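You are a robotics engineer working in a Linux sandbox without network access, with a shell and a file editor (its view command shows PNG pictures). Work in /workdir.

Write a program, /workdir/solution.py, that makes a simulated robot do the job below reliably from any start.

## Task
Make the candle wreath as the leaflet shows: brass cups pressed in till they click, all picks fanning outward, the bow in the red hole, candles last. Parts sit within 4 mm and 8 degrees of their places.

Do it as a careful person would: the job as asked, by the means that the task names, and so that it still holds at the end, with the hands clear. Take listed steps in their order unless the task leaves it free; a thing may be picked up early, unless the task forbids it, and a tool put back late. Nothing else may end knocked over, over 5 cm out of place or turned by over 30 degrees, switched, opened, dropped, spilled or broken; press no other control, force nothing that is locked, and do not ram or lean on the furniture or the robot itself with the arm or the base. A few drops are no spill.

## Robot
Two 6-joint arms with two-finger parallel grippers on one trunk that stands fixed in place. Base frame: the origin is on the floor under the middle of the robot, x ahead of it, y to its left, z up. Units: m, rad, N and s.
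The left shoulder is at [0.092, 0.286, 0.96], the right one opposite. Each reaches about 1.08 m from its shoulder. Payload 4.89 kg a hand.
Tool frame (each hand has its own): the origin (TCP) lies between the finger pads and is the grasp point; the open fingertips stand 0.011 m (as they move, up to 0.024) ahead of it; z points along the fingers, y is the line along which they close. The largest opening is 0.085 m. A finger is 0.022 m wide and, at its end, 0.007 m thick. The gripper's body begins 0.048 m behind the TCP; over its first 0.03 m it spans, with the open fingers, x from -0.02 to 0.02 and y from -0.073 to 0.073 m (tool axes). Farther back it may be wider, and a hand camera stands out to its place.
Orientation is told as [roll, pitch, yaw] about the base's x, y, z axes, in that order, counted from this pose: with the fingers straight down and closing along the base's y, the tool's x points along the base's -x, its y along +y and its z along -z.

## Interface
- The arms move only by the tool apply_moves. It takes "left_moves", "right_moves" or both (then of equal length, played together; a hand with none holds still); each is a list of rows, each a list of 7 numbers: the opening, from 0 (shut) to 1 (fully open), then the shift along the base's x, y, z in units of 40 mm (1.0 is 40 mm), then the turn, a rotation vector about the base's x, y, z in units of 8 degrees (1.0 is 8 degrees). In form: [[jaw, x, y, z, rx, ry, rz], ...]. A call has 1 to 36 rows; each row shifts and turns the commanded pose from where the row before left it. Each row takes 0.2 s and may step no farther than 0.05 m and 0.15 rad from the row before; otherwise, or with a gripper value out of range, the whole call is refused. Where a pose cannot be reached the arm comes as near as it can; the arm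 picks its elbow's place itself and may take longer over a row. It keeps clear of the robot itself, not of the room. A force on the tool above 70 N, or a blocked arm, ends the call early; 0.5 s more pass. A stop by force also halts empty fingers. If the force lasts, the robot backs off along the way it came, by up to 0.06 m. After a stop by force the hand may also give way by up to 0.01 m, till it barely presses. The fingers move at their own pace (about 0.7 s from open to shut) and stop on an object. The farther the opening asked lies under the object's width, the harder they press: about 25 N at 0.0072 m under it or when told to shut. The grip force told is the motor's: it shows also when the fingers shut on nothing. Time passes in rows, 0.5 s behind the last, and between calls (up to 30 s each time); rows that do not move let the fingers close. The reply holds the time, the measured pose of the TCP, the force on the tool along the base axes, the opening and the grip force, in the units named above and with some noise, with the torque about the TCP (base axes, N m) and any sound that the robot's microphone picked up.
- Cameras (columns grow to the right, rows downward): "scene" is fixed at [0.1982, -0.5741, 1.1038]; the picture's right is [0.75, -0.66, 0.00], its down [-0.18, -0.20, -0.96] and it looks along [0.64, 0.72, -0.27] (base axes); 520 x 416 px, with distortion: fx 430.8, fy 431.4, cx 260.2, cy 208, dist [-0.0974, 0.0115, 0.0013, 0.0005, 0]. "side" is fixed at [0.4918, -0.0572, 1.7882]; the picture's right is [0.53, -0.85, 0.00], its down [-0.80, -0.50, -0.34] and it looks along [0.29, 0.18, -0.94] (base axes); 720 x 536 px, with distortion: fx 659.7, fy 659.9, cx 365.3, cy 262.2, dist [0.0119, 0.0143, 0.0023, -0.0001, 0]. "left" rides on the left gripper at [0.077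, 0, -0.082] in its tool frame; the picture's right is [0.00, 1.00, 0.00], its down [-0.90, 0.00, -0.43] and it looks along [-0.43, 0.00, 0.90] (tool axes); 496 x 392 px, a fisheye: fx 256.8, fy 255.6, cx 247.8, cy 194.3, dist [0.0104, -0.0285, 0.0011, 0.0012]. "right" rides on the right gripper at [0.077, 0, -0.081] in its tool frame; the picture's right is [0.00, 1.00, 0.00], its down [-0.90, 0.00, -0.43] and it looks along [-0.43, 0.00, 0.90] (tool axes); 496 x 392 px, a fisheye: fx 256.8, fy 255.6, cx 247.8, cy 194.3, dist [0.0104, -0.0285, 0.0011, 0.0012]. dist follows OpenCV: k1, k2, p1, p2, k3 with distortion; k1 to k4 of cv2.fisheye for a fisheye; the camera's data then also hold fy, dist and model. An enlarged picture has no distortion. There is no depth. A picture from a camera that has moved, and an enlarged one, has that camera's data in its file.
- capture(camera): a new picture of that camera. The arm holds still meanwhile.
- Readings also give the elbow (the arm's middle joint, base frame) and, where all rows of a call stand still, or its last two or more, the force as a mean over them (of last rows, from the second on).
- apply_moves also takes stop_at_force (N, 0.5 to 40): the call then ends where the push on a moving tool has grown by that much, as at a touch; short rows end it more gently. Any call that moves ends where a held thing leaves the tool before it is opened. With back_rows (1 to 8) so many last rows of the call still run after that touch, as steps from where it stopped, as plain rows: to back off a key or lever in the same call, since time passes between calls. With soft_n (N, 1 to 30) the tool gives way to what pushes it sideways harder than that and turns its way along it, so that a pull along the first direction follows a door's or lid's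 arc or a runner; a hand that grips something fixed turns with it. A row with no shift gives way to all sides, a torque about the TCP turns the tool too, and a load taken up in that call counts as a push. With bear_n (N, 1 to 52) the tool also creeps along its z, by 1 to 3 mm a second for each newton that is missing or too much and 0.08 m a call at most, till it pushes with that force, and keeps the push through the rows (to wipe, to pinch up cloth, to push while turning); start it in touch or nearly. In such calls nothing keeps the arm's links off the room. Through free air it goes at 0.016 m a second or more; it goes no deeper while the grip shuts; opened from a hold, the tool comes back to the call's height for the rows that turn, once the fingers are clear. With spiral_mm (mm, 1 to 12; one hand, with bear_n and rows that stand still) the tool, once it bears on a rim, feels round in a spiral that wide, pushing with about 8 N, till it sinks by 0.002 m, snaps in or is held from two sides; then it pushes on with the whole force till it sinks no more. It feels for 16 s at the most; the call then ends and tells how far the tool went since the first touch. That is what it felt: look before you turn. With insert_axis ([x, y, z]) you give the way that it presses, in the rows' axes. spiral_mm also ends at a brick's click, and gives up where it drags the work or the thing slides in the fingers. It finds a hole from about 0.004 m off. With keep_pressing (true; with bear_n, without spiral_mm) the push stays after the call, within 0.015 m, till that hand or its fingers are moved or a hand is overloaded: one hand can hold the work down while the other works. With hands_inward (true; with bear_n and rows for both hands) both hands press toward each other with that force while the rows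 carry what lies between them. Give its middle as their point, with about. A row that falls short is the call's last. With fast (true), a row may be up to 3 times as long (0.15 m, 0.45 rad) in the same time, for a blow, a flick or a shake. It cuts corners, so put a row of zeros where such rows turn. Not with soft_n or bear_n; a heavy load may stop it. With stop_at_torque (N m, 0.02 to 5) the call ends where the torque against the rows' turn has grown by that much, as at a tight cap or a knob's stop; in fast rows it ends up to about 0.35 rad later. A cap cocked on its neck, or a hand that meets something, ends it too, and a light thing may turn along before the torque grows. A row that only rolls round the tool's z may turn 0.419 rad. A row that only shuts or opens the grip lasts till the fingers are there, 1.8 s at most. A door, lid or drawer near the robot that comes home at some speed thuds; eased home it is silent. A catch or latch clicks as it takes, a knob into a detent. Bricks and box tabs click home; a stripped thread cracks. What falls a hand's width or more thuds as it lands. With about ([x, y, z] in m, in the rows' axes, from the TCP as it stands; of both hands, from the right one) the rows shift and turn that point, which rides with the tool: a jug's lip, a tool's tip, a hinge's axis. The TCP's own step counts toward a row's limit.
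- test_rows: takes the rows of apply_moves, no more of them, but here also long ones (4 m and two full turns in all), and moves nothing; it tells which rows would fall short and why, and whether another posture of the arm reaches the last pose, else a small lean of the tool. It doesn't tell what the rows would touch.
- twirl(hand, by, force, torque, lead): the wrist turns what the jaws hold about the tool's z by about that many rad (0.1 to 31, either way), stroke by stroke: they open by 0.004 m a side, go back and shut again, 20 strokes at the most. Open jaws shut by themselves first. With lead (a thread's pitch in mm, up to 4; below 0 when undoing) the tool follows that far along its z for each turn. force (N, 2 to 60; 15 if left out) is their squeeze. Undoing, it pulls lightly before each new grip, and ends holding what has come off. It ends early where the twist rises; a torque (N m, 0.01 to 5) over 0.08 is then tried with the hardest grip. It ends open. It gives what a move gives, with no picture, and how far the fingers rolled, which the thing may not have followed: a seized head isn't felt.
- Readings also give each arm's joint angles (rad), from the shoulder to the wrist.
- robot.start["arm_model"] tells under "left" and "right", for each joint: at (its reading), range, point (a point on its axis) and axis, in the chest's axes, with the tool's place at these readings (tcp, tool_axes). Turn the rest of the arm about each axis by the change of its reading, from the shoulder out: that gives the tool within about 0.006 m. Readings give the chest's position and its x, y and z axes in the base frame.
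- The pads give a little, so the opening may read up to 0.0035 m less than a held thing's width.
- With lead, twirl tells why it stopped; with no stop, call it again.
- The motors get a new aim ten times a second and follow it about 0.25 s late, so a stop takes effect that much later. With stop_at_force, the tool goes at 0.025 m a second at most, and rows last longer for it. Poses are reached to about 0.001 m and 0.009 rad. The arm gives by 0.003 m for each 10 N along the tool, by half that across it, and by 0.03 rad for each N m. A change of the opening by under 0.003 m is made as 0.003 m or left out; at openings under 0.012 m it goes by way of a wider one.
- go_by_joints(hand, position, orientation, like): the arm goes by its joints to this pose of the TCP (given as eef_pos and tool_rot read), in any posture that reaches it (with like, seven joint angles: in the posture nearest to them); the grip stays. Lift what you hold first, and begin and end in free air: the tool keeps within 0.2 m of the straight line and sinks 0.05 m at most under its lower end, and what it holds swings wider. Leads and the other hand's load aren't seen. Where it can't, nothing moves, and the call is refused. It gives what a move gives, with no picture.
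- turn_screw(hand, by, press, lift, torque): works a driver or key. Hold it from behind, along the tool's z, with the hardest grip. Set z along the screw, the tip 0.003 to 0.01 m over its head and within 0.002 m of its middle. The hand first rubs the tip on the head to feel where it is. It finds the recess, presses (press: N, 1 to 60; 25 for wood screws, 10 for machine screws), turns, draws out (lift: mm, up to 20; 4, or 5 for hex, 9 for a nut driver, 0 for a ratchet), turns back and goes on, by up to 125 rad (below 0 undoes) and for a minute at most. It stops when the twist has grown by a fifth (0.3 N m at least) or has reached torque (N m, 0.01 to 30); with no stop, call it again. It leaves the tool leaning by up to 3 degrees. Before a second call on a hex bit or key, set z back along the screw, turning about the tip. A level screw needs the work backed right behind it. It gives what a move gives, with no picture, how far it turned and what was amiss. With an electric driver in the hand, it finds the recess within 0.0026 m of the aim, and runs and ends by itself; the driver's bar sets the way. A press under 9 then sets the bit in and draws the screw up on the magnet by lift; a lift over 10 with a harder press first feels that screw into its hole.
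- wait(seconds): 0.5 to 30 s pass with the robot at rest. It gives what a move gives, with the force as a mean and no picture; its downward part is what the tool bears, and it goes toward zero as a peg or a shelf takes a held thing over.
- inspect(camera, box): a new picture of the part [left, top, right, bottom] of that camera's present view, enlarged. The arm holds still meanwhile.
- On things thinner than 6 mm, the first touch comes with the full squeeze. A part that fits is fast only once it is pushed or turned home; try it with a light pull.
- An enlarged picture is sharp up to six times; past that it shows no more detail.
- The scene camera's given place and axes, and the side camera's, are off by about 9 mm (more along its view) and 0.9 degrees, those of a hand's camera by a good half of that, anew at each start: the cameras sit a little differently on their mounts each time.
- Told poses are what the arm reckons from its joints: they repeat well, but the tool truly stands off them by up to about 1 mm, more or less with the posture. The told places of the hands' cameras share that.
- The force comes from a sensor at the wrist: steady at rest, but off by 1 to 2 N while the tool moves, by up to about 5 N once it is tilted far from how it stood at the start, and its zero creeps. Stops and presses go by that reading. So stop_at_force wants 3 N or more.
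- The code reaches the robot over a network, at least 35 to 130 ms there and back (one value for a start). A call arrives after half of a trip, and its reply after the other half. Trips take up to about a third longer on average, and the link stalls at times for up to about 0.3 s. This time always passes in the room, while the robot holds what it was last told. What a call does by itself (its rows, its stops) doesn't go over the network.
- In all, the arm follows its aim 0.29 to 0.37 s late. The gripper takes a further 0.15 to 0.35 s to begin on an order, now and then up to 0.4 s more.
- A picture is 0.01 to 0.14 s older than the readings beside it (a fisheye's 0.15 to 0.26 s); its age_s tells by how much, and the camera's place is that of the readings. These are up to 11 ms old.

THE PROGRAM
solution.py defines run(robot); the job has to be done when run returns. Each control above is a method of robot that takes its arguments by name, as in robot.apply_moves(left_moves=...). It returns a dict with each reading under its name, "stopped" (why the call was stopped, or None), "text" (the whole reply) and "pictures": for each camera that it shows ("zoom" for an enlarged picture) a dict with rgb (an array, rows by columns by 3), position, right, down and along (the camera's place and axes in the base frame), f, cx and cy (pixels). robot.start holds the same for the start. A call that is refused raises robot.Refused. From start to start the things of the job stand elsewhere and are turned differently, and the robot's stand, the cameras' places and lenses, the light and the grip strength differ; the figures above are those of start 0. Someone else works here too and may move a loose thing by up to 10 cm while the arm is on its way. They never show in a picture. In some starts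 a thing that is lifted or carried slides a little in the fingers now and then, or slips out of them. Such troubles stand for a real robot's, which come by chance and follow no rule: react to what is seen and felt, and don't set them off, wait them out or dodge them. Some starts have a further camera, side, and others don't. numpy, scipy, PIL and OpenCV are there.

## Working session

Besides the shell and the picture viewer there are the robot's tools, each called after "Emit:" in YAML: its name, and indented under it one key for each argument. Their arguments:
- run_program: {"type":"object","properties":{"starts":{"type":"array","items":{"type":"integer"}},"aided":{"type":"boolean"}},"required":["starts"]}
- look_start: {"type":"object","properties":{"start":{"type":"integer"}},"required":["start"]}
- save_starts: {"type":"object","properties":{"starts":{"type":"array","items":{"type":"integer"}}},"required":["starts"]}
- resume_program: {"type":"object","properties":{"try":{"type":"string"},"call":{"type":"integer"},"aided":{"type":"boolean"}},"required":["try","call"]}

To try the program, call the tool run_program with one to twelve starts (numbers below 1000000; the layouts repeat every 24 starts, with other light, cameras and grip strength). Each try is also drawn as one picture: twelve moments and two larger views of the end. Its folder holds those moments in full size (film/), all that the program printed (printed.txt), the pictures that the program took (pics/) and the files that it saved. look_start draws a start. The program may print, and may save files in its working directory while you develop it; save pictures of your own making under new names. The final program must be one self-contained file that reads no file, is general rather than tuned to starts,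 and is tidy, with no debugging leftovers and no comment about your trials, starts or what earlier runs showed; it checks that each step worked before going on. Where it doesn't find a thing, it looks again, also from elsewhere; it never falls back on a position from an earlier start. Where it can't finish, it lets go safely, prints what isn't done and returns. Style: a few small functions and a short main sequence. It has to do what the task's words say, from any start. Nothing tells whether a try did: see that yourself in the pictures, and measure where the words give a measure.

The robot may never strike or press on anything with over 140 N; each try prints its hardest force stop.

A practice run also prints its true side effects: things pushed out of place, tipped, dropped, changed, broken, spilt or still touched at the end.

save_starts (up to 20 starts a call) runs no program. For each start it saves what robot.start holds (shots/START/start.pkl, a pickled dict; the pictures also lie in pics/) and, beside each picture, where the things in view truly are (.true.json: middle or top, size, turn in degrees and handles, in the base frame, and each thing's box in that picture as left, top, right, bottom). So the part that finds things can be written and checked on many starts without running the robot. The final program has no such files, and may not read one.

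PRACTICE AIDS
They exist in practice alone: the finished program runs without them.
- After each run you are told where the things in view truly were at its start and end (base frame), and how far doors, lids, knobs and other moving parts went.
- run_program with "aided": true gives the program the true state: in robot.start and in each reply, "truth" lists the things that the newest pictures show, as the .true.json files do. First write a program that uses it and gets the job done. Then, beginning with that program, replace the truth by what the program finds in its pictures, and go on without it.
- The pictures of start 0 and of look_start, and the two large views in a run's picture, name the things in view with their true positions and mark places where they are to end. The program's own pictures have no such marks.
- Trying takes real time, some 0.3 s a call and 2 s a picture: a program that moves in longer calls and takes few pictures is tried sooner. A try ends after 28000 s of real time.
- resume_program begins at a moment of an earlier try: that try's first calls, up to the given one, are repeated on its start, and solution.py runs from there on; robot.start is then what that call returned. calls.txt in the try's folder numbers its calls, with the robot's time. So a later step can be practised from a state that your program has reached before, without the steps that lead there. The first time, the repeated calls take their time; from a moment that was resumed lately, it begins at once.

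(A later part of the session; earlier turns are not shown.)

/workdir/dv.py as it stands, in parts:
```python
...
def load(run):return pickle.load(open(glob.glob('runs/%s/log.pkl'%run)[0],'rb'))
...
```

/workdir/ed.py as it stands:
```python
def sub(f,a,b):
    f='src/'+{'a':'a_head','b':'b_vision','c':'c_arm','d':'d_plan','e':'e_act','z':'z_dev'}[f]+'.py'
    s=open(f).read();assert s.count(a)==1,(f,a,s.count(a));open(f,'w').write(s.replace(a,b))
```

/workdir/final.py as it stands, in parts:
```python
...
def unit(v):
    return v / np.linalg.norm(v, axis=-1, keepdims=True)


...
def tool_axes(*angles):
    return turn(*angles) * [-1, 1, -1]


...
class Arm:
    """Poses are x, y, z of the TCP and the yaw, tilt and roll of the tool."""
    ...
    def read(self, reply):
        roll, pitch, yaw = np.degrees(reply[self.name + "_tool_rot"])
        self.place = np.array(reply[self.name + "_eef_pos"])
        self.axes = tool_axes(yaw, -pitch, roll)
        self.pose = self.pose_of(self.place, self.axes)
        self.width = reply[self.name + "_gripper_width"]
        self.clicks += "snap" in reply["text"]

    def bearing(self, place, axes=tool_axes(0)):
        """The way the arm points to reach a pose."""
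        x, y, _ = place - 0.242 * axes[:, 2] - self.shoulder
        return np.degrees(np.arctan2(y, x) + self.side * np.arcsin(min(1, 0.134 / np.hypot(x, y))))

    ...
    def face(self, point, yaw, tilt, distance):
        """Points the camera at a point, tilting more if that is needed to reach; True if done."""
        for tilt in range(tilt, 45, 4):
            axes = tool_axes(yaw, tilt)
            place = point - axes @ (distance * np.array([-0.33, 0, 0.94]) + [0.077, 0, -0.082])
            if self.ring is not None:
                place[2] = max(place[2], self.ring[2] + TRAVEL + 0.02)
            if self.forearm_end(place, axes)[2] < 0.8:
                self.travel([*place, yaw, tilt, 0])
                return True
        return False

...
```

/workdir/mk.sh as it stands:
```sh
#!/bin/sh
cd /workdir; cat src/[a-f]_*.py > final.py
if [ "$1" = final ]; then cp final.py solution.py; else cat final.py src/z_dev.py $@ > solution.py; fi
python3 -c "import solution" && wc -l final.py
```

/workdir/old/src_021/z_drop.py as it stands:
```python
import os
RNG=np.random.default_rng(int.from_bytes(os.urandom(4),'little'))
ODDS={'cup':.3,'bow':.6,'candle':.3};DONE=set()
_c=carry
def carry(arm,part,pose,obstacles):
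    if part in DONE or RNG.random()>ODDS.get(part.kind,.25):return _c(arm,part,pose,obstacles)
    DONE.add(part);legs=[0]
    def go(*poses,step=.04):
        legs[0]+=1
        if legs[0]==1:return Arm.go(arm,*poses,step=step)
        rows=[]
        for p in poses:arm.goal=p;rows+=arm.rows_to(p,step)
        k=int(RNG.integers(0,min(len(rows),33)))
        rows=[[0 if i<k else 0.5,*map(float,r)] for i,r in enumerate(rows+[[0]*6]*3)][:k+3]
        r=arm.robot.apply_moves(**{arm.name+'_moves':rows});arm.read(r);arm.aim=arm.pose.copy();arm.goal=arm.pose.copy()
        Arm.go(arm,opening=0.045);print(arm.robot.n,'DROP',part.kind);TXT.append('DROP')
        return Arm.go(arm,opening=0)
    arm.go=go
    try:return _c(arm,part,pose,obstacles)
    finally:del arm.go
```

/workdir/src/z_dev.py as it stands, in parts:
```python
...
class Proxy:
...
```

Emit:
run_program:
  starts: [100,101,102,103,104,105]

```text
start 100: the program ran to its end; ended at 646 s after 343 calls; force stops 0; side effects: none; picture: runs/028_start100/film.png
truly, at the start (base frame, m): dinner candle middle [0.925, -0.049, 0.79], turned -90.0 degrees; dinner candle middle [0.925, -0.1, 0.79], turned -90.0 degrees; dinner candle middle [0.925, -0.151, 0.79], turned -90.0 degrees; willow pick middle [0.835, 0.476, 0.769], turned 90.0 degrees; willow pick middle [0.833, -0.225, 0.769], turned -90.0 degrees; willow pick middle [0.671, 0.475, 0.769], turned 90.0 degrees; bud pick middle [0.67, -0.226, 0.769], turned -90.0 degrees; bud pick middle [0.67, -0.105, 0.769], turned -90.0 degrees; bud pick middle [0.752, 0.355, 0.769], turned 90.0 degrees; fern pick middle [0.752, -0.106, 0.769], turned -90.0 degrees; fern pick middle [0.752, -0.225, 0.769], turned -90.0 degrees; fern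 pick middle [0.67, 0.356, 0.769], turned 90.0 degrees; berry pick middle [0.833, -0.106, 0.769], turned -90.0 degrees; berry pick middle [0.753, 0.476, 0.769], turned 90.0 degrees; berry pick middle [0.835, 0.356, 0.769], turned 90.0 degrees; bow pick middle [0.925, -0.236, 0.777], turned -90.0 degrees
truly, at the end (base frame, m): dinner candle middle [0.895, 0.125, 0.818], turned -90.0 degrees; dinner candle middle [0.763, 0.213, 0.818], turned -90.0 degrees; dinner candle middle [0.764, 0.037, 0.818], turned -90.0 degrees; willow pick middle [0.919, 0.174, 0.773], turned 22.0 degrees; willow pick middle [0.8, -0.004, 0.773], turned -89.0 degrees; willow pick middle [0.709, 0.216, 0.773], turned 135.0 degrees; bud pick middle [0.85, 0.006, 0.773], turned -67.0 degrees; bud pick middle [0.682, 0.177, 0.773], turned 153.0 degrees; bud pick middle [0.892, 0.216, 0.773], turned 45.0 degrees; fern pick middle [0.681, 0.075, 0.773], turned -156.0 degrees; fern pick middle [0.892, 0.034, 0.773], turned -45.0 degrees; fern pick middle [0.851, 0.243, 0.774], turned 64.0 degrees; berry pick middle [0.708, 0.034, 0.773], turned -135.0 degrees; berry pick middle [0.918, 0.074, 0.773], turned -25.0 degrees; berry pick middle [0.8, 0.254, 0.773], turned 90.0 degrees; bow pick middle [0.672, 0.125, 0.781], turned -180.0 degrees
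The wreath is finished.

start 101: the program ran to its end; ended at 671 s after 358 calls; force stops 0; side effects: none; picture: runs/028_start101/film.png
truly, at the start (base frame, m): dinner candle middle [0.925, -0.099, 0.79], turned -90.0 degrees; dinner candle middle [0.925, -0.15, 0.79], turned -90.0 degrees; dinner candle middle [0.925, -0.201, 0.79], turned -90.0 degrees; willow pick middle [0.835, 0.426, 0.769], turned 90.0 degrees; willow pick middle [0.833, -0.275, 0.769], turned -90.0 degrees; willow pick middle [0.671, 0.425, 0.769], turned 90.0 degrees; bud pick middle [0.67, -0.276, 0.769], turned -90.0 degrees; bud pick middle [0.67, -0.155, 0.769], turned -90.0 degrees; bud pick middle [0.752, 0.305, 0.769], turned 90.0 degrees; fern pick middle [0.752, -0.156, 0.769], turned -90.0 degrees; fern pick middle [0.752, -0.275, 0.769], turned -90.0 degrees; fern pick middle [0.67, 0.306, 0.769], turned 90.0 degrees; berry pick middle [0.833, -0.156, 0.769], turned -90.0 degrees; berry pick middle [0.753, 0.426, 0.769], turned 90.0 degrees; berry pick middle [0.835, 0.306, 0.769], turned 90.0 degrees; bow pick middle [0.925, -0.286, 0.777], turned -90.0 degrees
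truly, at the end (base frame, m): dinner candle middle [0.894, 0.074, 0.818], turned -50.0 degrees; dinner candle middle [0.764, -0.013, 0.818], turned -90.0 degrees; dinner candle middle [0.763, 0.162, 0.818], turned -90.0 degrees; willow pick middle [0.919, 0.124, 0.773], turned 22.0 degrees; willow pick middle [0.8, -0.054, 0.773], turned -89.0 degrees; willow pick middle [0.709, 0.166, 0.773], turned 135.0 degrees; bud pick middle [0.849, -0.044, 0.773], turned -68.0 degrees; bud pick middle [0.681, 0.125, 0.773], turned 157.0 degrees; bud pick middle [0.892, 0.166, 0.773], turned 45.0 degrees; fern pick middle [0.681, 0.024, 0.773], turned -155.0 degrees; fern pick middle [0.891, -0.016, 0.773], turned -45.0 degrees; fern pick middle [0.849, 0.194, 0.773], turned 68.0 degrees; berry pick middle [0.708, -0.016, 0.773], turned -135.0 degrees; berry pick middle [0.918, 0.023, 0.773], turned -27.0 degrees; berry pick middle [0.799, 0.204, 0.773], turned 92.0 degrees; bow pick middle [0.672, 0.074, 0.781], turned -179.0 degrees
The wreath is finished.

start 102: the program ran to its end; ended at 574 s after 286 calls; force stops 0; side effects: none; picture: runs/028_start102/film.png
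truly, at the start (base frame, m): dinner candle middle [0.925, -0.199, 0.79], turned -90.0 degrees; dinner candle middle [0.925, -0.25, 0.79], turned -90.0 degrees; dinner candle middle [0.925, -0.301, 0.79], turned -90.0 degrees; willow pick middle [0.835, 0.326, 0.769], turned 90.0 degrees; willow pick middle [0.833, -0.375, 0.769], turned -90.0 degrees; willow pick middle [0.671, 0.325, 0.769], turned 90.0 degrees; bud pick middle [0.67, -0.376, 0.769], turned -90.0 degrees; bud pick middle [0.67, -0.255, 0.769], turned -90.0 degrees; bud pick middle [0.752, 0.205, 0.769], turned 90.0 degrees; fern pick middle [0.752, -0.256, 0.769], turned -90.0 degrees; fern pick middle [0.752, -0.375, 0.769], turned -90.0 degrees; fern pick middle [0.67, 0.206, 0.769], turned 90.0 degrees; berry pick middle [0.833, -0.256, 0.769], turned -90.0 degrees; berry pick middle [0.753, 0.326, 0.769], turned 90.0 degrees; berry pick middle [0.835, 0.206, 0.769], turned 90.0 degrees; bow pick middle [0.925, -0.386, 0.777], turned -90.0 degrees
truly, at the end (base frame, m): dinner candle middle [0.925, -0.199, 0.79], turned -90.0 degrees; dinner candle middle [0.925, -0.25, 0.79], turned -90.0 degrees; dinner candle middle [0.925, -0.301, 0.79], turned -90.0 degrees; willow pick middle [0.835, 0.326, 0.769], turned 90.0 degrees; willow pick middle [0.833, -0.375, 0.769], turned -90.0 degrees; willow pick middle [0.671, 0.326, 0.769], turned 90.0 degrees; bud pick middle [0.67, -0.376, 0.769], turned -90.0 degrees; bud pick middle [0.67, -0.256, 0.769], turned -90.0 degrees; bud pick middle [0.752, 0.206, 0.769], turned 90.0 degrees; fern pick middle [0.752, -0.256, 0.769], turned -90.0 degrees; fern pick middle [0.752, -0.376, 0.769], turned -90.0 degrees; fern pick middle [0.67, 0.206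, 0.769], turned 90.0 degrees; berry pick middle [0.833, -0.256, 0.769], turned -90.0 degrees; berry pick middle [0.753, 0.326, 0.769], turned 90.0 degrees; berry pick middle [0.835, 0.206, 0.769], turned 90.0 degrees; bow pick middle [0.925, -0.386, 0.777], turned -90.0 degrees
Stopped: the cup cannot be fitted. Not done: cup in hole 8, cup in hole 3, cup in hole 13, willow in hole 4, willow in hole 9, willow in hole 14, bud in hole 5, bud in hole 10, bud in hole 15, fern in hole 6, fern in hole 11, fern in hole 1, berry in hole 7, berry in hole 12, berry in hole 2, bow in hole 0, candle in hole 8, candle in hole 3, candle in hole 13.

start 103: the program ran to its end; ended at 677 s after 358 calls; force stops 0; side effects: none; picture: runs/028_start103/film.png
truly, at the start (base frame, m): dinner candle middle [0.925, -0.149, 0.79], turned -90.0 degrees; dinner candle middle [0.925, -0.2, 0.79], turned -90.0 degrees; dinner candle middle [0.925, -0.251, 0.79], turned -90.0 degrees; willow pick middle [0.835, 0.376, 0.769], turned 90.0 degrees; willow pick middle [0.833, -0.325, 0.769], turned -90.0 degrees; willow pick middle [0.671, 0.375, 0.769], turned 90.0 degrees; bud pick middle [0.67, -0.326, 0.769], turned -90.0 degrees; bud pick middle [0.67, -0.205, 0.769], turned -90.0 degrees; bud pick middle [0.752, 0.255, 0.769], turned 90.0 degrees; fern pick middle [0.752, -0.206, 0.769], turned -90.0 degrees; fern pick middle [0.752, -0.325, 0.769], turned -90.0 degrees; fern pick middle [0.67, 0.256, 0.769], turned 90.0 degrees; berry pick middle [0.833, -0.206, 0.769], turned -90.0 degrees; berry pick middle [0.753, 0.376, 0.769], turned 90.0 degrees; berry pick middle [0.835, 0.256, 0.769], turned 90.0 degrees; bow pick middle [0.925, -0.336, 0.777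], turned -90.0 degrees
truly, at the end (base frame, m): dinner candle middle [0.763, 0.113, 0.818], turned -90.0 degrees; dinner candle middle [0.895, 0.025, 0.818], turned -111.0 degrees; dinner candle middle [0.764, -0.063, 0.818], turned -90.0 degrees; willow pick middle [0.709, 0.117, 0.773], turned 135.0 degrees; willow pick middle [0.8, -0.104, 0.773], turned -90.0 degrees; willow pick middle [0.919, 0.074, 0.773], turned 23.0 degrees; bud pick middle [0.85, -0.094, 0.773], turned -67.0 degrees; bud pick middle [0.681, 0.074, 0.773], turned 158.0 degrees; bud pick middle [0.892, 0.116, 0.773], turned 45.0 degrees; fern pick middle [0.892, -0.066, 0.773], turned -45.0 degrees; fern pick middle [0.682, -0.026, 0.773], turned -154.0 degrees; fern pick middle [0.85, 0.144, 0.773], turned 66.0 degrees; berry pick middle [0.708, -0.066, 0.773], turned -135.0 degrees; berry pick middle [0.919, -0.025, 0.773], turned -21.0 degrees; berry pick middle [0.801, 0.154, 0.773], turned 90.0 degrees; bow pick middle [0.672, 0.023, 0.781], turned -178.0 degrees
The wreath is finished.

start 104: the program ran to its end; ended at 661 s after 354 calls; force stops 0; side effects: none; picture: runs/028_start104/film.png
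truly, at the start (base frame, m): dinner candle middle [0.925, -0.099, 0.79], turned -90.0 degrees; dinner candle middle [0.925, -0.15, 0.79], turned -90.0 degrees; dinner candle middle [0.925, -0.201, 0.79], turned -90.0 degrees; willow pick middle [0.835, 0.426, 0.769], turned 90.0 degrees; willow pick middle [0.833, -0.275, 0.769], turned -90.0 degrees; willow pick middle [0.671, 0.425, 0.769], turned 90.0 degrees; bud pick middle [0.67, -0.276, 0.769], turned -90.0 degrees; bud pick middle [0.67, -0.155, 0.769], turned -90.0 degrees; bud pick middle [0.752, 0.305, 0.769], turned 90.0 degrees; fern pick middle [0.752, -0.156, 0.769], turned -90.0 degrees; fern pick middle [0.752, -0.275, 0.769], turned -90.0 degrees; fern pick middle [0.67, 0.306, 0.769], turned 90.0 degrees; berry pick middle [0.833, -0.156, 0.769], turned -90.0 degrees; berry pick middle [0.753, 0.426, 0.769], turned 90.0 degrees; berry pick middle [0.835, 0.306, 0.769], turned 90.0 degrees; bow pick middle [0.925, -0.286, 0.777], turned -90.0 degrees
truly, at the end (base frame, m): dinner candle middle [0.763, 0.162, 0.818], turned -90.0 degrees; dinner candle middle [0.895, 0.074, 0.818], turned -130.0 degrees; dinner candle middle [0.763, -0.013, 0.818], turned -90.0 degrees; willow pick middle [0.92, 0.123, 0.773], turned 21.0 degrees; willow pick middle [0.798, -0.054, 0.773], turned -92.0 degrees; willow pick middle [0.709, 0.167, 0.773], turned 135.0 degrees; bud pick middle [0.849, -0.044, 0.773], turned -69.0 degrees; bud pick middle [0.682, 0.126, 0.773], turned 155.0 degrees; bud pick middle [0.892, 0.166, 0.773], turned 45.0 degrees; fern pick middle [0.891, -0.016, 0.773], turned -45.0 degrees; fern pick middle [0.681, 0.025, 0.773], turned -156.0 degrees; fern pick middle [0.85,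 0.194, 0.773], turned 66.0 degrees; berry pick middle [0.708, -0.016, 0.773], turned -135.0 degrees; berry pick middle [0.918, 0.023, 0.773], turned -26.0 degrees; berry pick middle [0.801, 0.204, 0.773], turned 90.0 degrees; bow pick middle [0.672, 0.074, 0.781], turned -178.0 degrees
The wreath is finished.

start 105: the program ran to its end; ended at 645 s after 342 calls; force stops 0; side effects: none; picture: runs/028_start105/film.png
truly, at the start (base frame, m): dinner candle middle [0.925, -0.199, 0.79], turned -90.0 degrees; dinner candle middle [0.925, -0.25, 0.79], turned -90.0 degrees; dinner candle middle [0.925, -0.301, 0.79], turned -90.0 degrees; willow pick middle [0.835, 0.326, 0.769], turned 90.0 degrees; willow pick middle [0.833, -0.375, 0.769], turned -90.0 degrees; willow pick middle [0.671, 0.325, 0.769], turned 90.0 degrees; bud pick middle [0.67, -0.376, 0.769], turned -90.0 degrees; bud pick middle [0.67, -0.255, 0.769], turned -90.0 degrees; bud pick middle [0.752, 0.205, 0.769], turned 90.0 degrees; fern pick middle [0.752, -0.256, 0.769], turned -90.0 degrees; fern pick middle [0.752, -0.375, 0.769], turned -90.0 degrees; fern pick middle [0.67, 0.206, 0.769], turned 90.0 degrees; berry pick middle [0.833, -0.256, 0.769], turned -90.0 degrees; berry pick middle [0.753, 0.326, 0.769], turned 90.0 degrees; berry pick middle [0.835, 0.206, 0.769], turned 90.0 degrees; bow pick middle [0.925, -0.386, 0.777], turned -90.0 degrees
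truly, at the end (base frame, m): dinner candle middle [0.895, -0.025, 0.818], turned -70.0 degrees; dinner candle middle [0.763, -0.113, 0.818], turned -70.0 degrees; dinner candle middle [0.763, 0.062, 0.818], turned -90.0 degrees; willow pick middle [0.919, 0.024, 0.773], turned 22.0 degrees; willow pick middle [0.799, -0.154, 0.773], turned -91.0 degrees; willow pick middle [0.709, 0.066, 0.773], turned 135.0 degrees; bud pick middle [0.892, 0.066, 0.773], turned 45.0 degrees; bud pick middle [0.848, -0.145, 0.773], turned -71.0 degrees; bud pick middle [0.681, 0.025, 0.773], turned 157.0 degrees; fern pick middle [0.891, -0.117, 0.773], turned -45.0 degrees; fern pick middle [0.681, -0.075, 0.773], turned -156.0 degrees; fern pick middle [0.849, 0.094, 0.773], turned 69.0 degrees; berry pick middle [0.707, -0.115, 0.773], turned -136.0 degrees; berry pick middle [0.918, -0.076, 0.773], turned -25.0 degrees; berry pick middle [0.801, 0.104, 0.773], turned 90.0 degrees; bow pick middle [0.672, -0.025, 0.781], turned -179.0 degrees
The wreath is finished.
```

View /workdir/runs/028_start102/film.png

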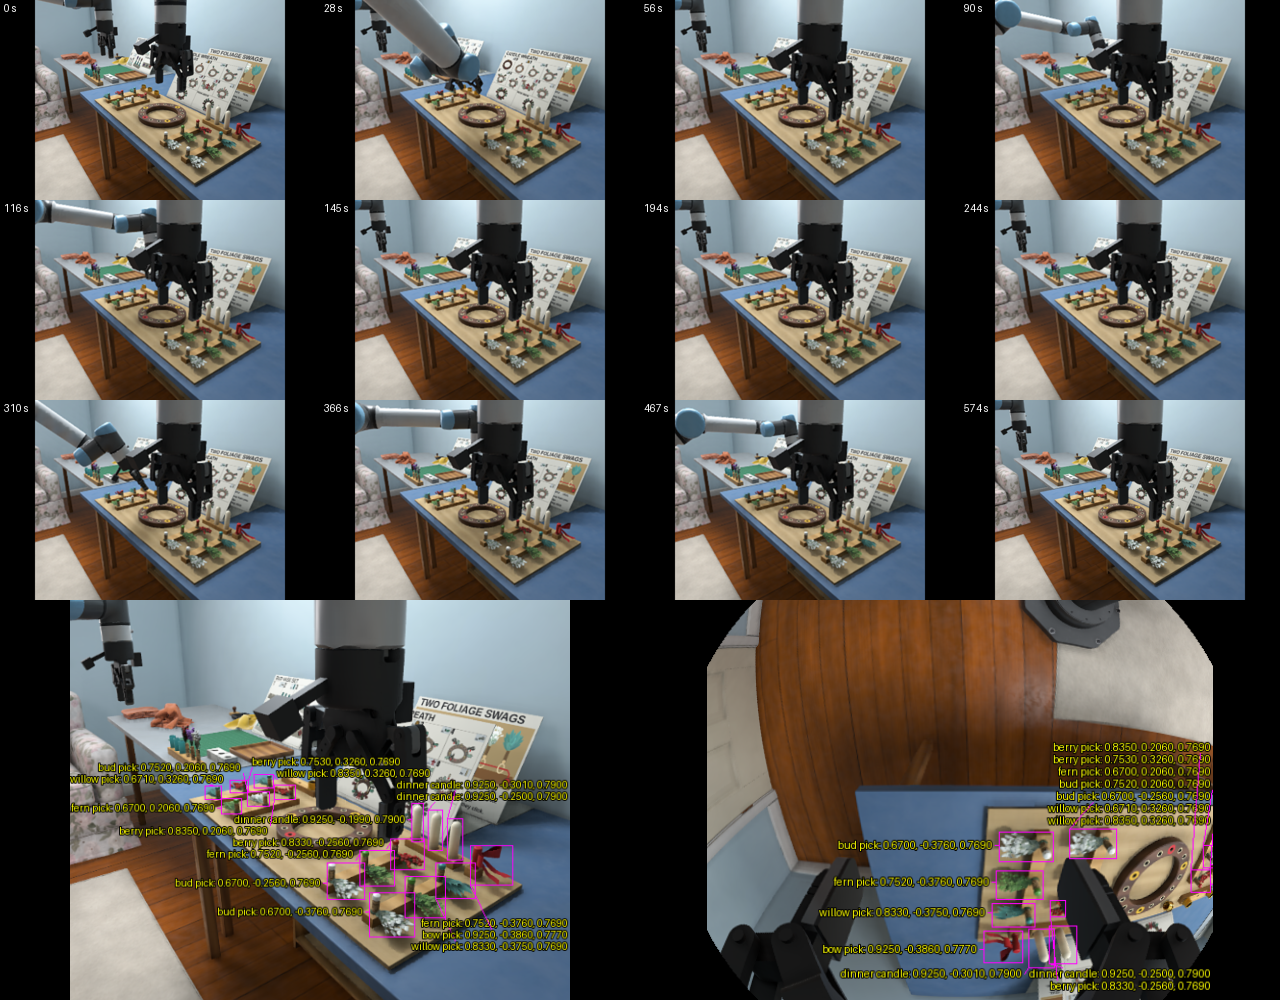

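```bash
cd /workdir && ls runs/028_start102 runs/028_start102/pics | head -60; sed -n 1,110p runs/028_start102/calls.txt | cut -c1-220
```

```text
runs/028_start102:
calls.txt
film
film.png
pics
printed.txt
solution.py

runs/028_start102/pics:
000_left.json
000_left.png
000_right.json
000_right.png
000_scene.json
000_scene.png
000_side.json
000_side.png
003_left.json
003_left.png
006_zoom.json
006_zoom.png
008_zoom.json
008_zoom.png
011_zoom.json
011_zoom.png
013_zoom.json
013_zoom.png
017_right.json
017_right.png
020_zoom.json
020_zoom.png
022_zoom.json
022_zoom.png
025_zoom.json
025_zoom.png
027_zoom.json
027_zoom.png
031_left.json
031_left.png
034_left.json
034_left.png
036_left.json
036_left.png
038_left.json
038_left.png
042_right.json
042_right.png
045_right.json
045_right.png
047_right.json
047_right.png
049_right.json
049_right.png
054_zoom.json
054_zoom.png
066_left.json
066_left.png
068_zoom.json
068_zoom.png
071_zoom.json
1 2.0 s apply_moves
2 3.8 s apply_moves
3 4.0 s capture
4 6.3 s apply_moves
5 6.4 s inspect
6 9.6 s apply_moves
7 9.7 s inspect
8 12.9 s apply_moves
9 13.1 s inspect
10 16.3 s apply_moves
11 16.4 s inspect
12 22.1 s apply_moves
13 25.5 s apply_moves
14 25.8 s capture
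15 28.0 s apply_moves
16 28.2 s inspect
17 31.4 s apply_moves
18 31.5 s inspect
19 34.8 s apply_moves
20 34.9 s inspect
21 38.1 s apply_moves
22 38.3 s inspect
23 43.8 s apply_moves
24 47.1 s apply_moves
25 47.3 s capture
26 49.1 s apply_moves
27 49.3 s capture
28 50.7 s apply_moves
29 51.0 s capture
30 52.8 s apply_moves
31 53.0 s capture
32 56.0 s apply_moves
33 59.0 s apply_moves
34 59.2 s capture
35 61.0 s apply_moves
36 61.2 s capture
37 62.6 s apply_moves
38 62.8 s capture
39 64.6 s apply_moves
40 64.8 s capture
41 67.7 s apply_moves
42 89.8 s apply_moves
43 89.9 s inspect
44 92.1 s apply_moves
45 98.1 s apply_moves
46 99.7 s apply_moves
47 101.8 s apply_moves
48 103.8 s apply_moves
49 105.4 s apply_moves
50 107.3 s apply_moves
51 109.9 s apply_moves
52 110.0 s capture
53 112.3 s apply_moves
54 112.5 s inspect
55 115.7 s apply_moves
56 115.9 s inspect
57 119.1 s apply_moves
58 119.2 s inspect
59 122.5 s apply_moves
60 122.6 s inspect
61 128.9 s apply_moves
62 129.3 s capture
63 132.3 s apply_moves
64 132.4 s capture
65 134.2 s apply_moves
66 134.4 s capture
67 137.4 s apply_moves
68 137.6 s capture
69 145.1 s apply_moves
70 149.7 s apply_moves
71 149.9 s inspect
72 151.1 s apply_moves
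73 151.2 s inspect
74 155.9 s apply_moves
75 159.7 s apply_moves
76 159.9 s capture
77 162.2 s apply_moves
78 162.3 s inspect
79 165.6 s apply_moves
80 165.8 s inspect
81 169.0 s apply_moves
82 169.2 s inspect
83 172.4 s apply_moves
84 172.6 s inspect
85 178.7 s apply_moves
86 178.8 s capture
87 181.8 s apply_moves
88 182.0 s capture
89 183.6 s apply_moves
90 183.8 s capture
91 186.8 s apply_moves
92 186.9 s capture
93 194.3 s apply_moves
94 199.3 s apply_moves
95 199.5 s inspect
96 200.7 s apply_moves
97 200.8 s inspect
98 205.5 s apply_moves
99 209.3 s apply_moves
100 209.5 s capture
101 211.8 s apply_moves
102 211.9 s inspect
103 215.2 s apply_moves
104 215.3 s inspect
105 218.6 s apply_moves
106 218.7 s inspect
107 221.9 s apply_moves
108 222.1 s inspect
109 228.0 s apply_moves
110 228.2 s capture
```

```bash
cd /workdir && cat src/z_dev.py; cat lg.sh; python - <<'E'
from PIL import Image
import glob
fs=sorted(glob.glob('runs/028_start102/pics/*.png'))
sel=[f for f in fs if 30<=int(f.split('/')[-1][:3])<=100]
print([f.split('/')[-1] for f in sel])
W=Image.new('RGB',(5*330,5*270))
for i,f in enumerate(sel[:25]):
    im=Image.open(f); im.thumbnail((330,270)); W.paste(im,((i%5)*330,(i//5)*270))
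W.save('/tmp/m.png')
E
```

```text
# ======== development logging
import pickle, sys, time, traceback
LOG=[];TXT=[];REPLIES=[];RESUME=None
def _stack():
    f=sys._getframe(2);out=[]
    while f and len(out)<6:
        if f.f_code.co_name not in('go','travel','picture','<listcomp>','w','close_up','lower'):out.append(f.f_code.co_name)
        f=f.f_back
    return out
class Proxy:
    def __init__(s,r):
        s.r=r;s.start=r.start;s.Refused=r.Refused;s.t=0;s.n=0;s.truth=None;s.old=[]
        if RESUME:
            s.old=pickle.load(open('/workdir/runs/%s/replies.pkl'%RESUME[0],'rb'))[:RESUME[1]+1];s.start=s.old[0][1]
        REPLIES.append(('start',s.start))
    def __getattr__(s,name):
        def call(**kw):
            if s.n+1<len(s.old):
                assert s.old[s.n+1][0]==name,(s.n+1,name,s.old[s.n+1][0]);r=s.old[s.n+1][1]
            else:r=getattr(s.r,name)(**kw)
            REPLIES.append((name,dict(r,pictures={k:v for k,v in r['pictures'].items() if name in('capture','inspect')})))
            s.n+=1;s.truth=r.get('truth') or s.truth
            if name=='apply_moves':
                h='left' if 'left_moves' in kw else 'right';s.t=r['t']
                x=[l for l in r['text'].split('\n') if not l.startswith(('left_','right_','chest','t:','stopped in')) and 'joints allow' not in l]
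                TXT.append('  %d %s %.0f %s %s %s F%s w%.4f %s %s %s'%(s.n,h[0],r['t'],_stack()[0],r[h+'_eef_pos'],np.degrees(r[h+'_tool_rot']).round(1),r[h+'_contact_force'],r[h+'_gripper_width'],{k:v for k,v in kw.items() if 'moves' not in k} or '',(r['stopped'] or '')[:100],' '.join(x)[:200]))
                if 'thud' in r['text'] or 'left the' in (r['stopped'] or ''):print(TXT[-1])
            return r
        return call
_pic=Arm.picture
def _picture(self,*a,**k):
    p=_pic(self,*a,**k)
    LOG.append(dict({k:v for k,v in p.items() if k not in SHADES and k not in('clear','edges')},arm=self.name,p=self.place,R=self.axes,tag=(lambda:_stack())()[1:],ringpose=self.ring,woodcol=self.wood,truth=self.robot.truth,t=self.robot.t,n=self.robot.n,cur=dict(CUR),w=self.width))
    TXT.append('  %d PIC %d %s'%(self.robot.n,len(LOG)-1,LOG[-1]['tag'][:2]))
    return p
Arm.picture=_picture
CUR={}
def _short(v):
    if isinstance(v,Part):return '%s(%s y%s t%.0f h%s s%.2f)'%(v.kind,v.at.round(4).tolist(),None if v.yaw is None else round(wrap(v.yaw),1),slant_of(v.axes),v.hole,v.score)
    if isinstance(v,Plan):return 'plan(%s c%.1f %s -> %s)'%(v.arm.name,v.cost,_short(v.pose),_short(v.goal))
    if isinstance(v,np.ndarray):return str(v.round(3).tolist())
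    if isinstance(v,(tuple,list)):return '['+' '.join(_short(x) for x in v)+']'
    return str(v)
def _wrap(name):
    f=globals()[name]
    def w(*a,**k):
        t=time.process_time();r=f(*a,**k);TXT.append('%s -> %s (%.1fs)'%(name,_short(r),time.process_time()-t));CUR[name]=_plain(r);return r
    globals()[name]=w
def _plain(v):
    if isinstance(v,Part):return dict(vars(v))
    if isinstance(v,Plan):return dict(vars(v),arm=v.arm.name,goal=_plain(v.goal))
    if isinstance(v,(tuple,list)):return [_plain(x) for x in v]
    return v
for _n in('fit_ring','find_parts','choose','measure','take','insert','seat','find_loose','fit'):
    if _n in globals():_wrap(_n)
_tr=transfer
def transfer(bench,plan,part):
    TXT.append('TRANSFER '+_short([part,plan]));CUR['plan']=_plain(plan);CUR['part']=_plain(part)
    if part.loose or part.hole is not None:print(plan.arm.robot.n,'again',part.kind,'t%.0f s%.2f c%.0f ->'%(slant_of(part.axes),part.score,plan.cost),plan.goal.hole)
    return _tr(bench,plan,part)
_sh=shift_in_hand
def shift_in_hand(pic,shape,foot,axes,pad):
    f,a=_sh(pic,shape,foot,axes,pad)
    if f is not foot:
        TXT.append('SHIFT %s %s %.0f'%(CUR['part']['kind'],((f-foot)*1e3).round(),slant_of(axes.T@a)));print(len(LOG)-1,TXT[-1])
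    return f,a
_lr=look_round
def look_round(bench,arm,part,point,close):
    CUR['look']=dict(kind=part.kind,point=point,close=close,parts=_plain(bench.others(part)),id=arm.robot.n)
    r=_lr(bench,arm,part,point,close);CUR.pop('look');return r
_run=run
def run(robot):
    try:_run(Proxy(robot))
    except Exception:traceback.print_exc(file=sys.stdout)
    finally:
        pickle.dump(LOG,open('log.pkl','wb'));open('log.txt','w').write('\n'.join(TXT)+'\n');pickle.dump(REPLIES,open('replies.pkl','wb'))
#!/bin/sh
# lg.sh run from to : log lines between two call numbers, without looking-round moves
awk -v a=$2 -v b=$3 '/^  [0-9]+ /{n=$1} n>=a&&n<=b' runs/$1/log.txt | grep -v -e ' face ' -e ' PIC .*look_round' -e 'PIC .*sight_ring' -e ' park ' -e sight_ring | sed -E 's/stopped in row [0-9]+ \([a-z]+ hand\): //; s/the force on the tool changed.*/TOUCH/; s/\{.stop_at_force.: ([0-9]+)\}/<\1N/' | cut -c1-${4:-200}
['031_left.png', '034_left.png', '036_left.png', '038_left.png', '042_right.png', '045_right.png', '047_right.png', '049_right.png', '054_zoom.png', '066_left.png', '068_zoom.png', '071_zoom.png', '073_zoom.png', '076_zoom.png', '078_left.png', '081_left.png', '083_left.png', '086_left.png', '090_zoom.png', '092_zoom.png', '096_left.png', '098_zoom.png']
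```

View /tmp/m.png

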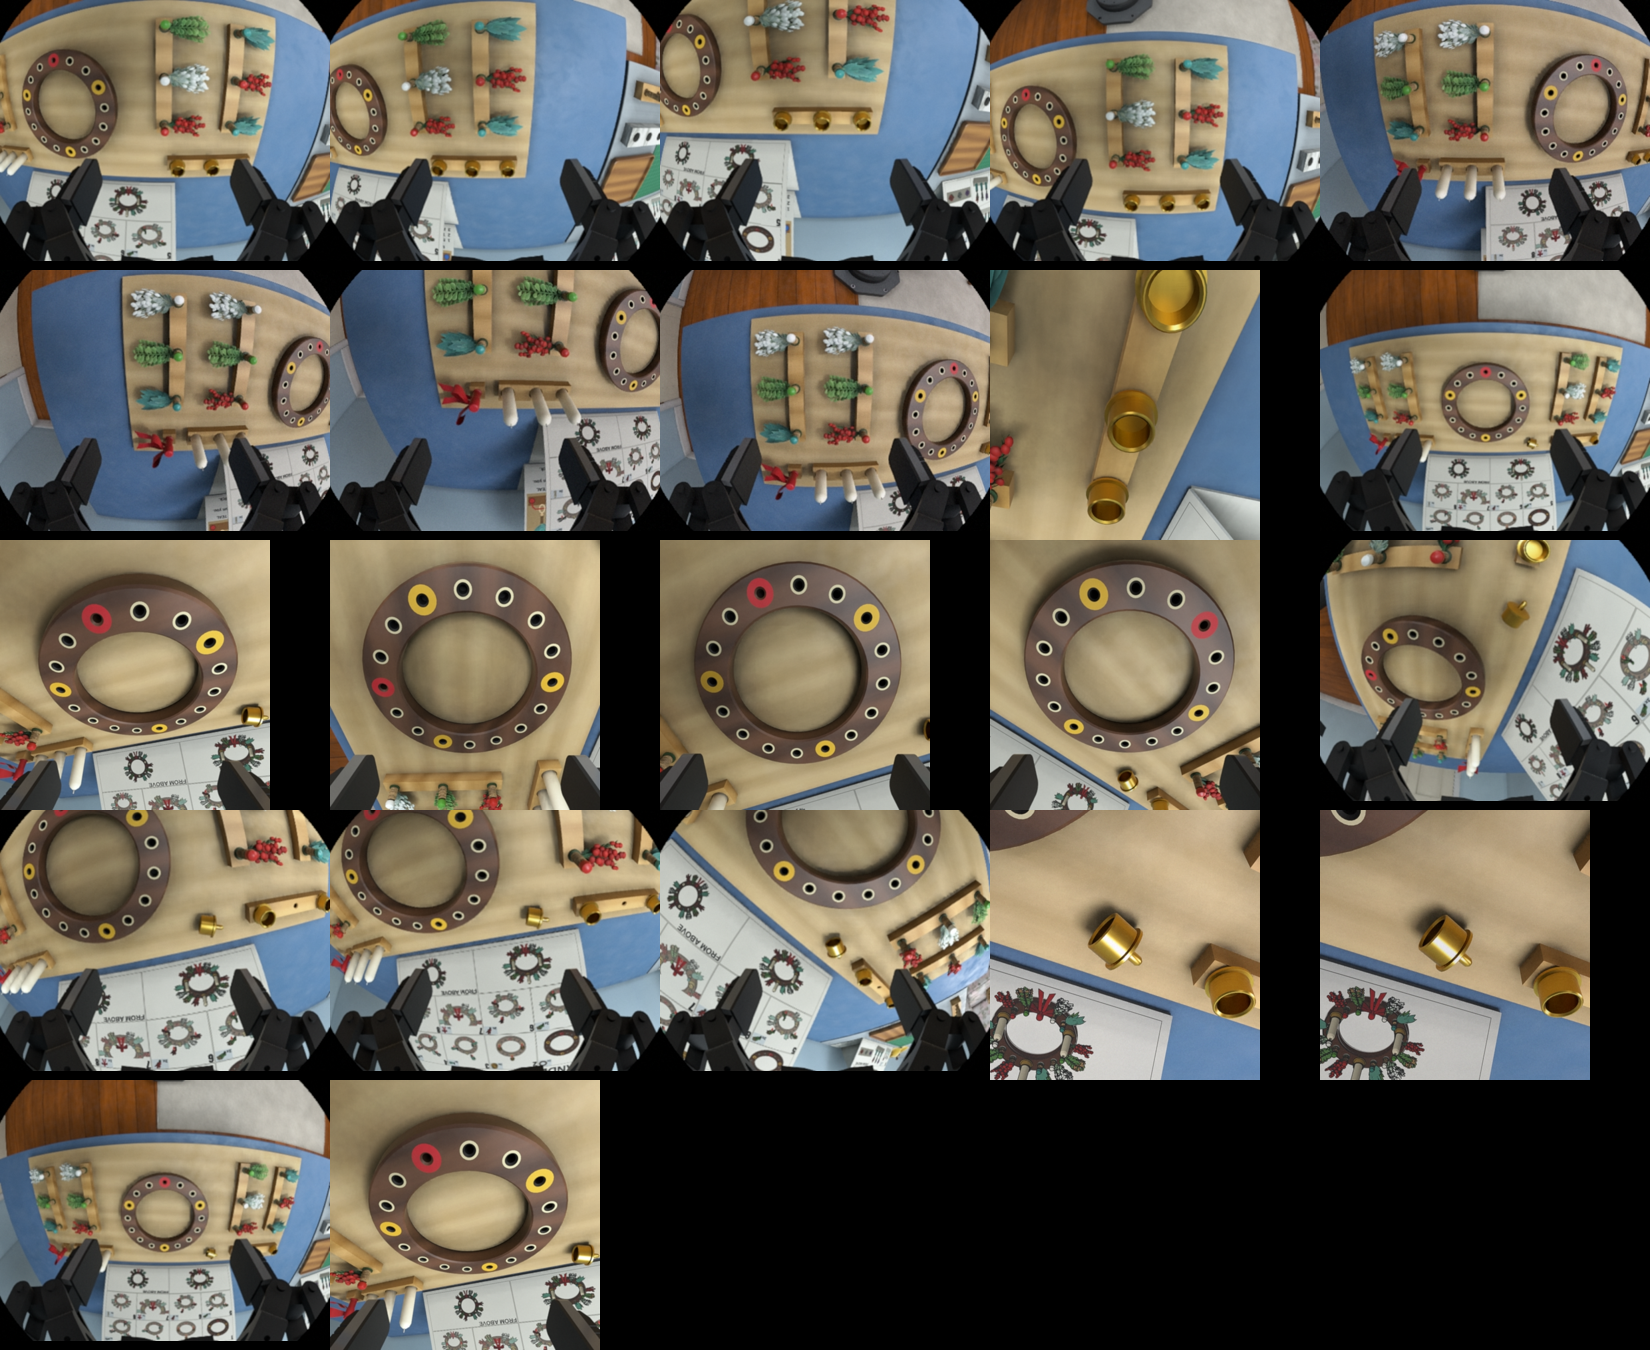

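```bash
cd /workdir && rm -rf old/src_028 && cp -r src old/src_028 && ./mk.sh && cat src/z_drop.py
```

```text
1215 final.py
import os
RNG=np.random.default_rng(int.from_bytes(os.urandom(4),'little'))
ODDS={'cup':.7,'bow':.7,'candle':.6};DONE=set()
_c=carry
def carry(arm,part,pose,obstacles):
    if part in DONE or RNG.random()>ODDS.get(part.kind,.1):return _c(arm,part,pose,obstacles)
    DONE.add(part);legs=[0]
    def go(*poses,step=.04):
        legs[0]+=1
        if legs[0]==1:return Arm.go(arm,*poses,step=step)
        rows=[]
        for p in poses:arm.goal=p;rows+=arm.rows_to(p,step)
        k=int(RNG.integers(0,min(len(rows),33)))
        rows=[[0 if i<k else 0.5,*map(float,r)] for i,r in enumerate(rows+[[0]*6]*3)][:k+3]
        r=arm.robot.apply_moves(**{arm.name+'_moves':rows});arm.read(r);arm.aim=arm.pose.copy();arm.goal=arm.pose.copy()
        Arm.go(arm,opening=0.045);print(arm.robot.n,'DROP',part.kind);TXT.append('DROP')
        return Arm.go(arm,opening=0)
    arm.go=go
    try:return _c(arm,part,pose,obstacles)
    finally:del arm.go
_fit=fit
def fit(bench,part,hole,slack):
    try:return _fit(bench,part,hole,slack)
    except Trouble as t:
        print(bench.arms[0].robot.n,'GAVE UP',hole,t);TXT.append('GAVE UP')
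        for a in bench.arms:withdraw(a)
        bench.parts.remove(part);return False
```

Emit:
run_program:
  starts: [102]
  aided: true

```text
start 102: the program ran to its end; ended at 719 s after 377 calls; force stops 0; side effects: none; picture: runs/029_start102/film.png
truly, at the start (base frame, m): dinner candle middle [0.925, -0.199, 0.79], turned -90.0 degrees; dinner candle middle [0.925, -0.25, 0.79], turned -90.0 degrees; dinner candle middle [0.925, -0.301, 0.79], turned -90.0 degrees; willow pick middle [0.835, 0.326, 0.769], turned 90.0 degrees; willow pick middle [0.833, -0.375, 0.769], turned -90.0 degrees; willow pick middle [0.671, 0.325, 0.769], turned 90.0 degrees; bud pick middle [0.67, -0.376, 0.769], turned -90.0 degrees; bud pick middle [0.67, -0.255, 0.769], turned -90.0 degrees; bud pick middle [0.752, 0.205, 0.769], turned 90.0 degrees; fern pick middle [0.752, -0.256, 0.769], turned -90.0 degrees; fern pick middle [0.752, -0.375, 0.769], turned -90.0 degrees; fern pick middle [0.67, 0.206, 0.769], turned 90.0 degrees; berry pick middle [0.833, -0.256, 0.769], turned -90.0 degrees; berry pick middle [0.753, 0.326, 0.769], turned 90.0 degrees; berry pick middle [0.835, 0.206, 0.769], turned 90.0 degrees; bow pick middle [0.925, -0.386, 0.777], turned -90.0 degrees
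truly, at the end (base frame, m): dinner candle middle [0.895, -0.025, 0.818], turned -70.0 degrees; dinner candle middle [0.764, -0.112, 0.818], turned -70.0 degrees; dinner candle middle [0.764, 0.063, 0.818], turned -90.0 degrees; willow pick middle [0.708, 0.066, 0.773], turned 135.0 degrees; willow pick middle [0.8, -0.154, 0.773], turned -89.0 degrees; willow pick middle [0.92, 0.024, 0.773], turned 22.0 degrees; bud pick middle [0.892, 0.066, 0.773], turned 45.0 degrees; bud pick middle [0.848, -0.144, 0.773], turned -70.0 degrees; bud pick middle [0.681, 0.024, 0.773], turned 158.0 degrees; fern pick middle [0.892, -0.116, 0.773], turned -45.0 degrees; fern pick middle [0.681, -0.074, 0.773], turned -158.0 degrees; fern pick middle [0.85, 0.094, 0.773], turned 67.0 degrees; berry pick middle [0.708, -0.116, 0.773], turned -135.0 degrees; berry pick middle [0.919, -0.074, 0.773], turned -21.0 degrees; berry pick middle [0.801, 0.104, 0.773], turned 90.0 degrees; bow pick middle [0.672, -0.026, 0.781], turned -178.0 degrees
31 SHIFT willow [ 1.  2. -1.] 4
115 again willow t8 s0.82 c2 -> 9
63 SHIFT berry [ 2.  2. -0.] 6
The wreath is finished.
```

```bash
cd /workdir && cat > t60.py <<'E'
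import pickle,sys,importlib,numpy as np
import final as F
st=pickle.load(open('runs/029_start102/replies.pkl','rb'))[0][1]
class R: start=st
def arms(ry):
    out=[]
    for n in('left','right'):
        a=F.Arm(R,n);a.ring=np.array([0.8,ry,0.764,180.]);a.log=[]
        a.travel=(lambda a:lambda p,**k:a.log.append(np.array(p)))(a);out.append(a)
    return out
for n,a in zip('LR',arms(-0.025)):
    print(n,'views by x (rows) and y (columns) ',np.arange(-0.45,0.56,0.1).round(2))
    for x in (0.65,0.75,0.85,0.9,0.93,0.96):
        row=[]
        for y in np.arange(-0.45,0.56,0.1):
            p=np.array([x,y,0.754])
            row.append(sum(a.face(p,a.bearing(p)+yaw,tilt,0.25) for yaw,tilt in((-130,5),(-65,15),(0,-10),(0,25),(65,15),(130,5))))
        print(x,row)
E
python t60.py; grep -n "fit_ring ->" runs/029_start102/log.txt | head -3 | cut -c1-200; grep "find_parts" runs/029_start102/log.txt | tr ')' '\n' | grep cup
```

```text
L views by x (rows) and y (columns)  [-0.45 -0.35 -0.25 -0.15 -0.05  0.05  0.15  0.25  0.35  0.45  0.55]
0.65 [2, 3, 4, 6, 6, 6, 6, 6, 6, 6, 6]
0.75 [2, 2, 3, 4, 6, 6, 6, 6, 6, 6, 6]
0.85 [0, 2, 2, 3, 4, 4, 6, 6, 6, 6, 6]
0.9 [0, 2, 2, 3, 3, 4, 4, 6, 6, 6, 6]
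0.93 [0, 0, 2, 2, 3, 3, 4, 4, 4, 4, 4]
0.96 [0, 0, 2, 2, 3, 3, 4, 4, 4, 4, 4]
R views by x (rows) and y (columns)  [-0.45 -0.35 -0.25 -0.15 -0.05  0.05  0.15  0.25  0.35  0.45  0.55]
0.65 [6, 6, 6, 6, 6, 6, 6, 4, 3, 2, 2]
0.75 [6, 6, 6, 6, 6, 6, 4, 3, 2, 2, 0]
0.85 [6, 6, 6, 6, 4, 4, 3, 2, 2, 0, 0]
0.9 [6, 6, 6, 4, 4, 3, 3, 2, 2, 0, 0]
0.93 [4, 4, 4, 4, 3, 3, 2, 2, 0, 0, 0]
0.96 [4, 4, 4, 4, 3, 3, 2, 2, 0, 0, 0]
12:fit_ring -> [[0.802, -0.024, 0.766, -22.927] [0.001, 0.004, 0.013, 0.001, -0.007, 0.002]] (1.5s)
24:fit_ring -> [[0.8, -0.024, 0.765, -157.9] [0.0, -0.002, 0.015, 0.003, 0.002, 0.003]] (1.1s)
 cup([0.9254, 0.271, 0.7603] y0.0 t0 hNone s0.49
 cup([0.926, 0.34, 0.7603] y0.0 t0 hNone s0.46
 cup([0.9279, 0.199, 0.7603] y0.0 t0 hNone s0.45
```

```bash
cd /workdir && python - <<'E'
from ed import sub
sub('c','''        """Points the camera at a point, tilting more if that is needed to reach; True if done."""
        for tilt in range(tilt, 45, 4):
            axes = tool_axes(yaw, tilt)
            place = point - axes @ (distance * np.array([-0.33, 0, 0.94]) + [0.077, 0, -0.082])
''','''        """Points the camera at a point; True if done. To reach, it tilts more or aims short."""
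        homeward = unit((self.shoulder - point) * [1, 1, 0])
        for short, tilt in itertools.product((0, 0.04, 0.08, 0.12), range(tilt, 45, 4)):
            axes = tool_axes(yaw, tilt)
            place = point - axes @ (distance * np.array([-0.33, 0, 0.94]) + [0.077, 0, -0.082])
            place += short * homeward
''')
E
cat > src/z_res.py <<'E'
_pi=Proxy.__init__
def _pinit(s,r):
    _pi(s,r);s.now=r.start;s.start=pickle.load(open('/workdir/runs/%s/replies.pkl'%ORIG,'rb'))[0][1]
Proxy.__init__=_pinit
_ai=Arm.__init__
def _ainit(s,robot,name):
    _ai(s,robot,name);s.read(robot.now);s.aim,s.goal=s.pose.copy(),s.pose.copy()
Arm.__init__=_ainit
ORIG='029_start102'
E
./mk.sh src/z_res.py && python t60.py
```

```text
1217 final.py
L views by x (rows) and y (columns)  [-0.45 -0.35 -0.25 -0.15 -0.05  0.05  0.15  0.25  0.35  0.45  0.55]
0.65 [4, 6, 6, 6, 6, 6, 6, 6, 6, 6, 6]
0.75 [3, 4, 6, 6, 6, 6, 6, 6, 6, 6, 6]
0.85 [2, 3, 4, 6, 6, 6, 6, 6, 6, 6, 6]
0.9 [2, 2, 3, 4, 6, 6, 6, 6, 6, 6, 6]
0.93 [2, 2, 3, 4, 4, 6, 6, 6, 6, 6, 6]
0.96 [2, 2, 3, 4, 4, 6, 6, 6, 6, 6, 6]
R views by x (rows) and y (columns)  [-0.45 -0.35 -0.25 -0.15 -0.05  0.05  0.15  0.25  0.35  0.45  0.55]
0.65 [6, 6, 6, 6, 6, 6, 6, 6, 6, 4, 3]
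0.75 [6, 6, 6, 6, 6, 6, 6, 6, 4, 3, 2]
0.85 [6, 6, 6, 6, 6, 6, 6, 4, 3, 2, 2]
0.9 [6, 6, 6, 6, 6, 6, 4, 3, 2, 2, 0]
0.93 [6, 6, 6, 6, 6, 4, 4, 3, 2, 2, 0]
0.96 [6, 6, 6, 6, 6, 4, 4, 3, 2, 2, 0]
```

Emit:
resume_program:
  try: "028_start102"
  call: 51
  aided: true

```text
start 102: the program ran to its end; ended at 1152 s after 488 calls; force stops 0; side effects: none; picture: runs/030_start102/film.png
truly, at the start (base frame, m): dinner candle middle [0.925, -0.199, 0.79], turned -90.0 degrees; dinner candle middle [0.925, -0.25, 0.79], turned -90.0 degrees; dinner candle middle [0.925, -0.301, 0.79], turned -90.0 degrees; willow pick middle [0.835, 0.326, 0.769], turned 90.0 degrees; willow pick middle [0.833, -0.375, 0.769], turned -90.0 degrees; willow pick middle [0.671, 0.325, 0.769], turned 90.0 degrees; bud pick middle [0.67, -0.376, 0.769], turned -90.0 degrees; bud pick middle [0.67, -0.255, 0.769], turned -90.0 degrees; bud pick middle [0.752, 0.205, 0.769], turned 90.0 degrees; fern pick middle [0.752, -0.256, 0.769], turned -90.0 degrees; fern pick middle [0.752, -0.375, 0.769], turned -90.0 degrees; fern pick middle [0.67, 0.206, 0.769], turned 90.0 degrees; berry pick middle [0.833, -0.256, 0.769], turned -90.0 degrees; berry pick middle [0.753, 0.326, 0.769], turned 90.0 degrees; berry pick middle [0.835, 0.206, 0.769], turned 90.0 degrees; bow pick middle [0.925, -0.386, 0.777], turned -90.0 degrees
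truly, at the end (base frame, m): dinner candle middle [0.925, -0.199, 0.79], turned -90.0 degrees; dinner candle middle [0.925, -0.25, 0.79], turned -90.0 degrees; dinner candle middle [0.925, -0.301, 0.79], turned -90.0 degrees; willow pick middle [0.835, 0.326, 0.769], turned 90.0 degrees; willow pick middle [0.833, -0.375, 0.769], turned -90.0 degrees; willow pick middle [0.671, 0.326, 0.769], turned 90.0 degrees; bud pick middle [0.67, -0.375, 0.769], turned -90.0 degrees; bud pick middle [0.67, -0.255, 0.769], turned -90.0 degrees; bud pick middle [0.752, 0.206, 0.769], turned 90.0 degrees; fern pick middle [0.752, -0.255, 0.769], turned -90.0 degrees; fern pick middle [0.752, -0.375, 0.769], turned -90.0 degrees; fern pick middle [0.67, 0.206, 0.769], turned 90.0 degrees; berry pick middle [0.834, -0.256, 0.769], turned -90.0 degrees; berry pick middle [0.753, 0.326, 0.769], turned 90.0 degrees; berry pick middle [0.835, 0.206, 0.769], turned 90.0 degrees; bow pick middle [0.925, -0.386, 0.777], turned -90.0 degrees
98 again cup t99 s0.43 c122 -> 8
46 SHIFT cup [ 0.  0. -4.] 0
48 SHIFT cup [ 0.  0. -4.] 0
50 SHIFT cup [ 0.  0. -7.] 0
51 SHIFT cup [ 0.  0. -7.] 0
52 SHIFT cup [ 0.  0. -5.] 0
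192 again cup t51 s0.22 c12 -> 8
345 again cup t52 s0.20 c121 -> 8
Stopped: the cup cannot be fitted. Not done: cup in hole 8, cup in hole 3, cup in hole 13, willow in hole 4, willow in hole 9, willow in hole 14, bud in hole 5, bud in hole 10, bud in hole 15, fern in hole 6, fern in hole 11, fern in hole 1, berry in hole 7, berry in hole 12, berry in hole 2, bow in hole 0, candle in hole 8, candle in hole 3, candle in hole 13.
```

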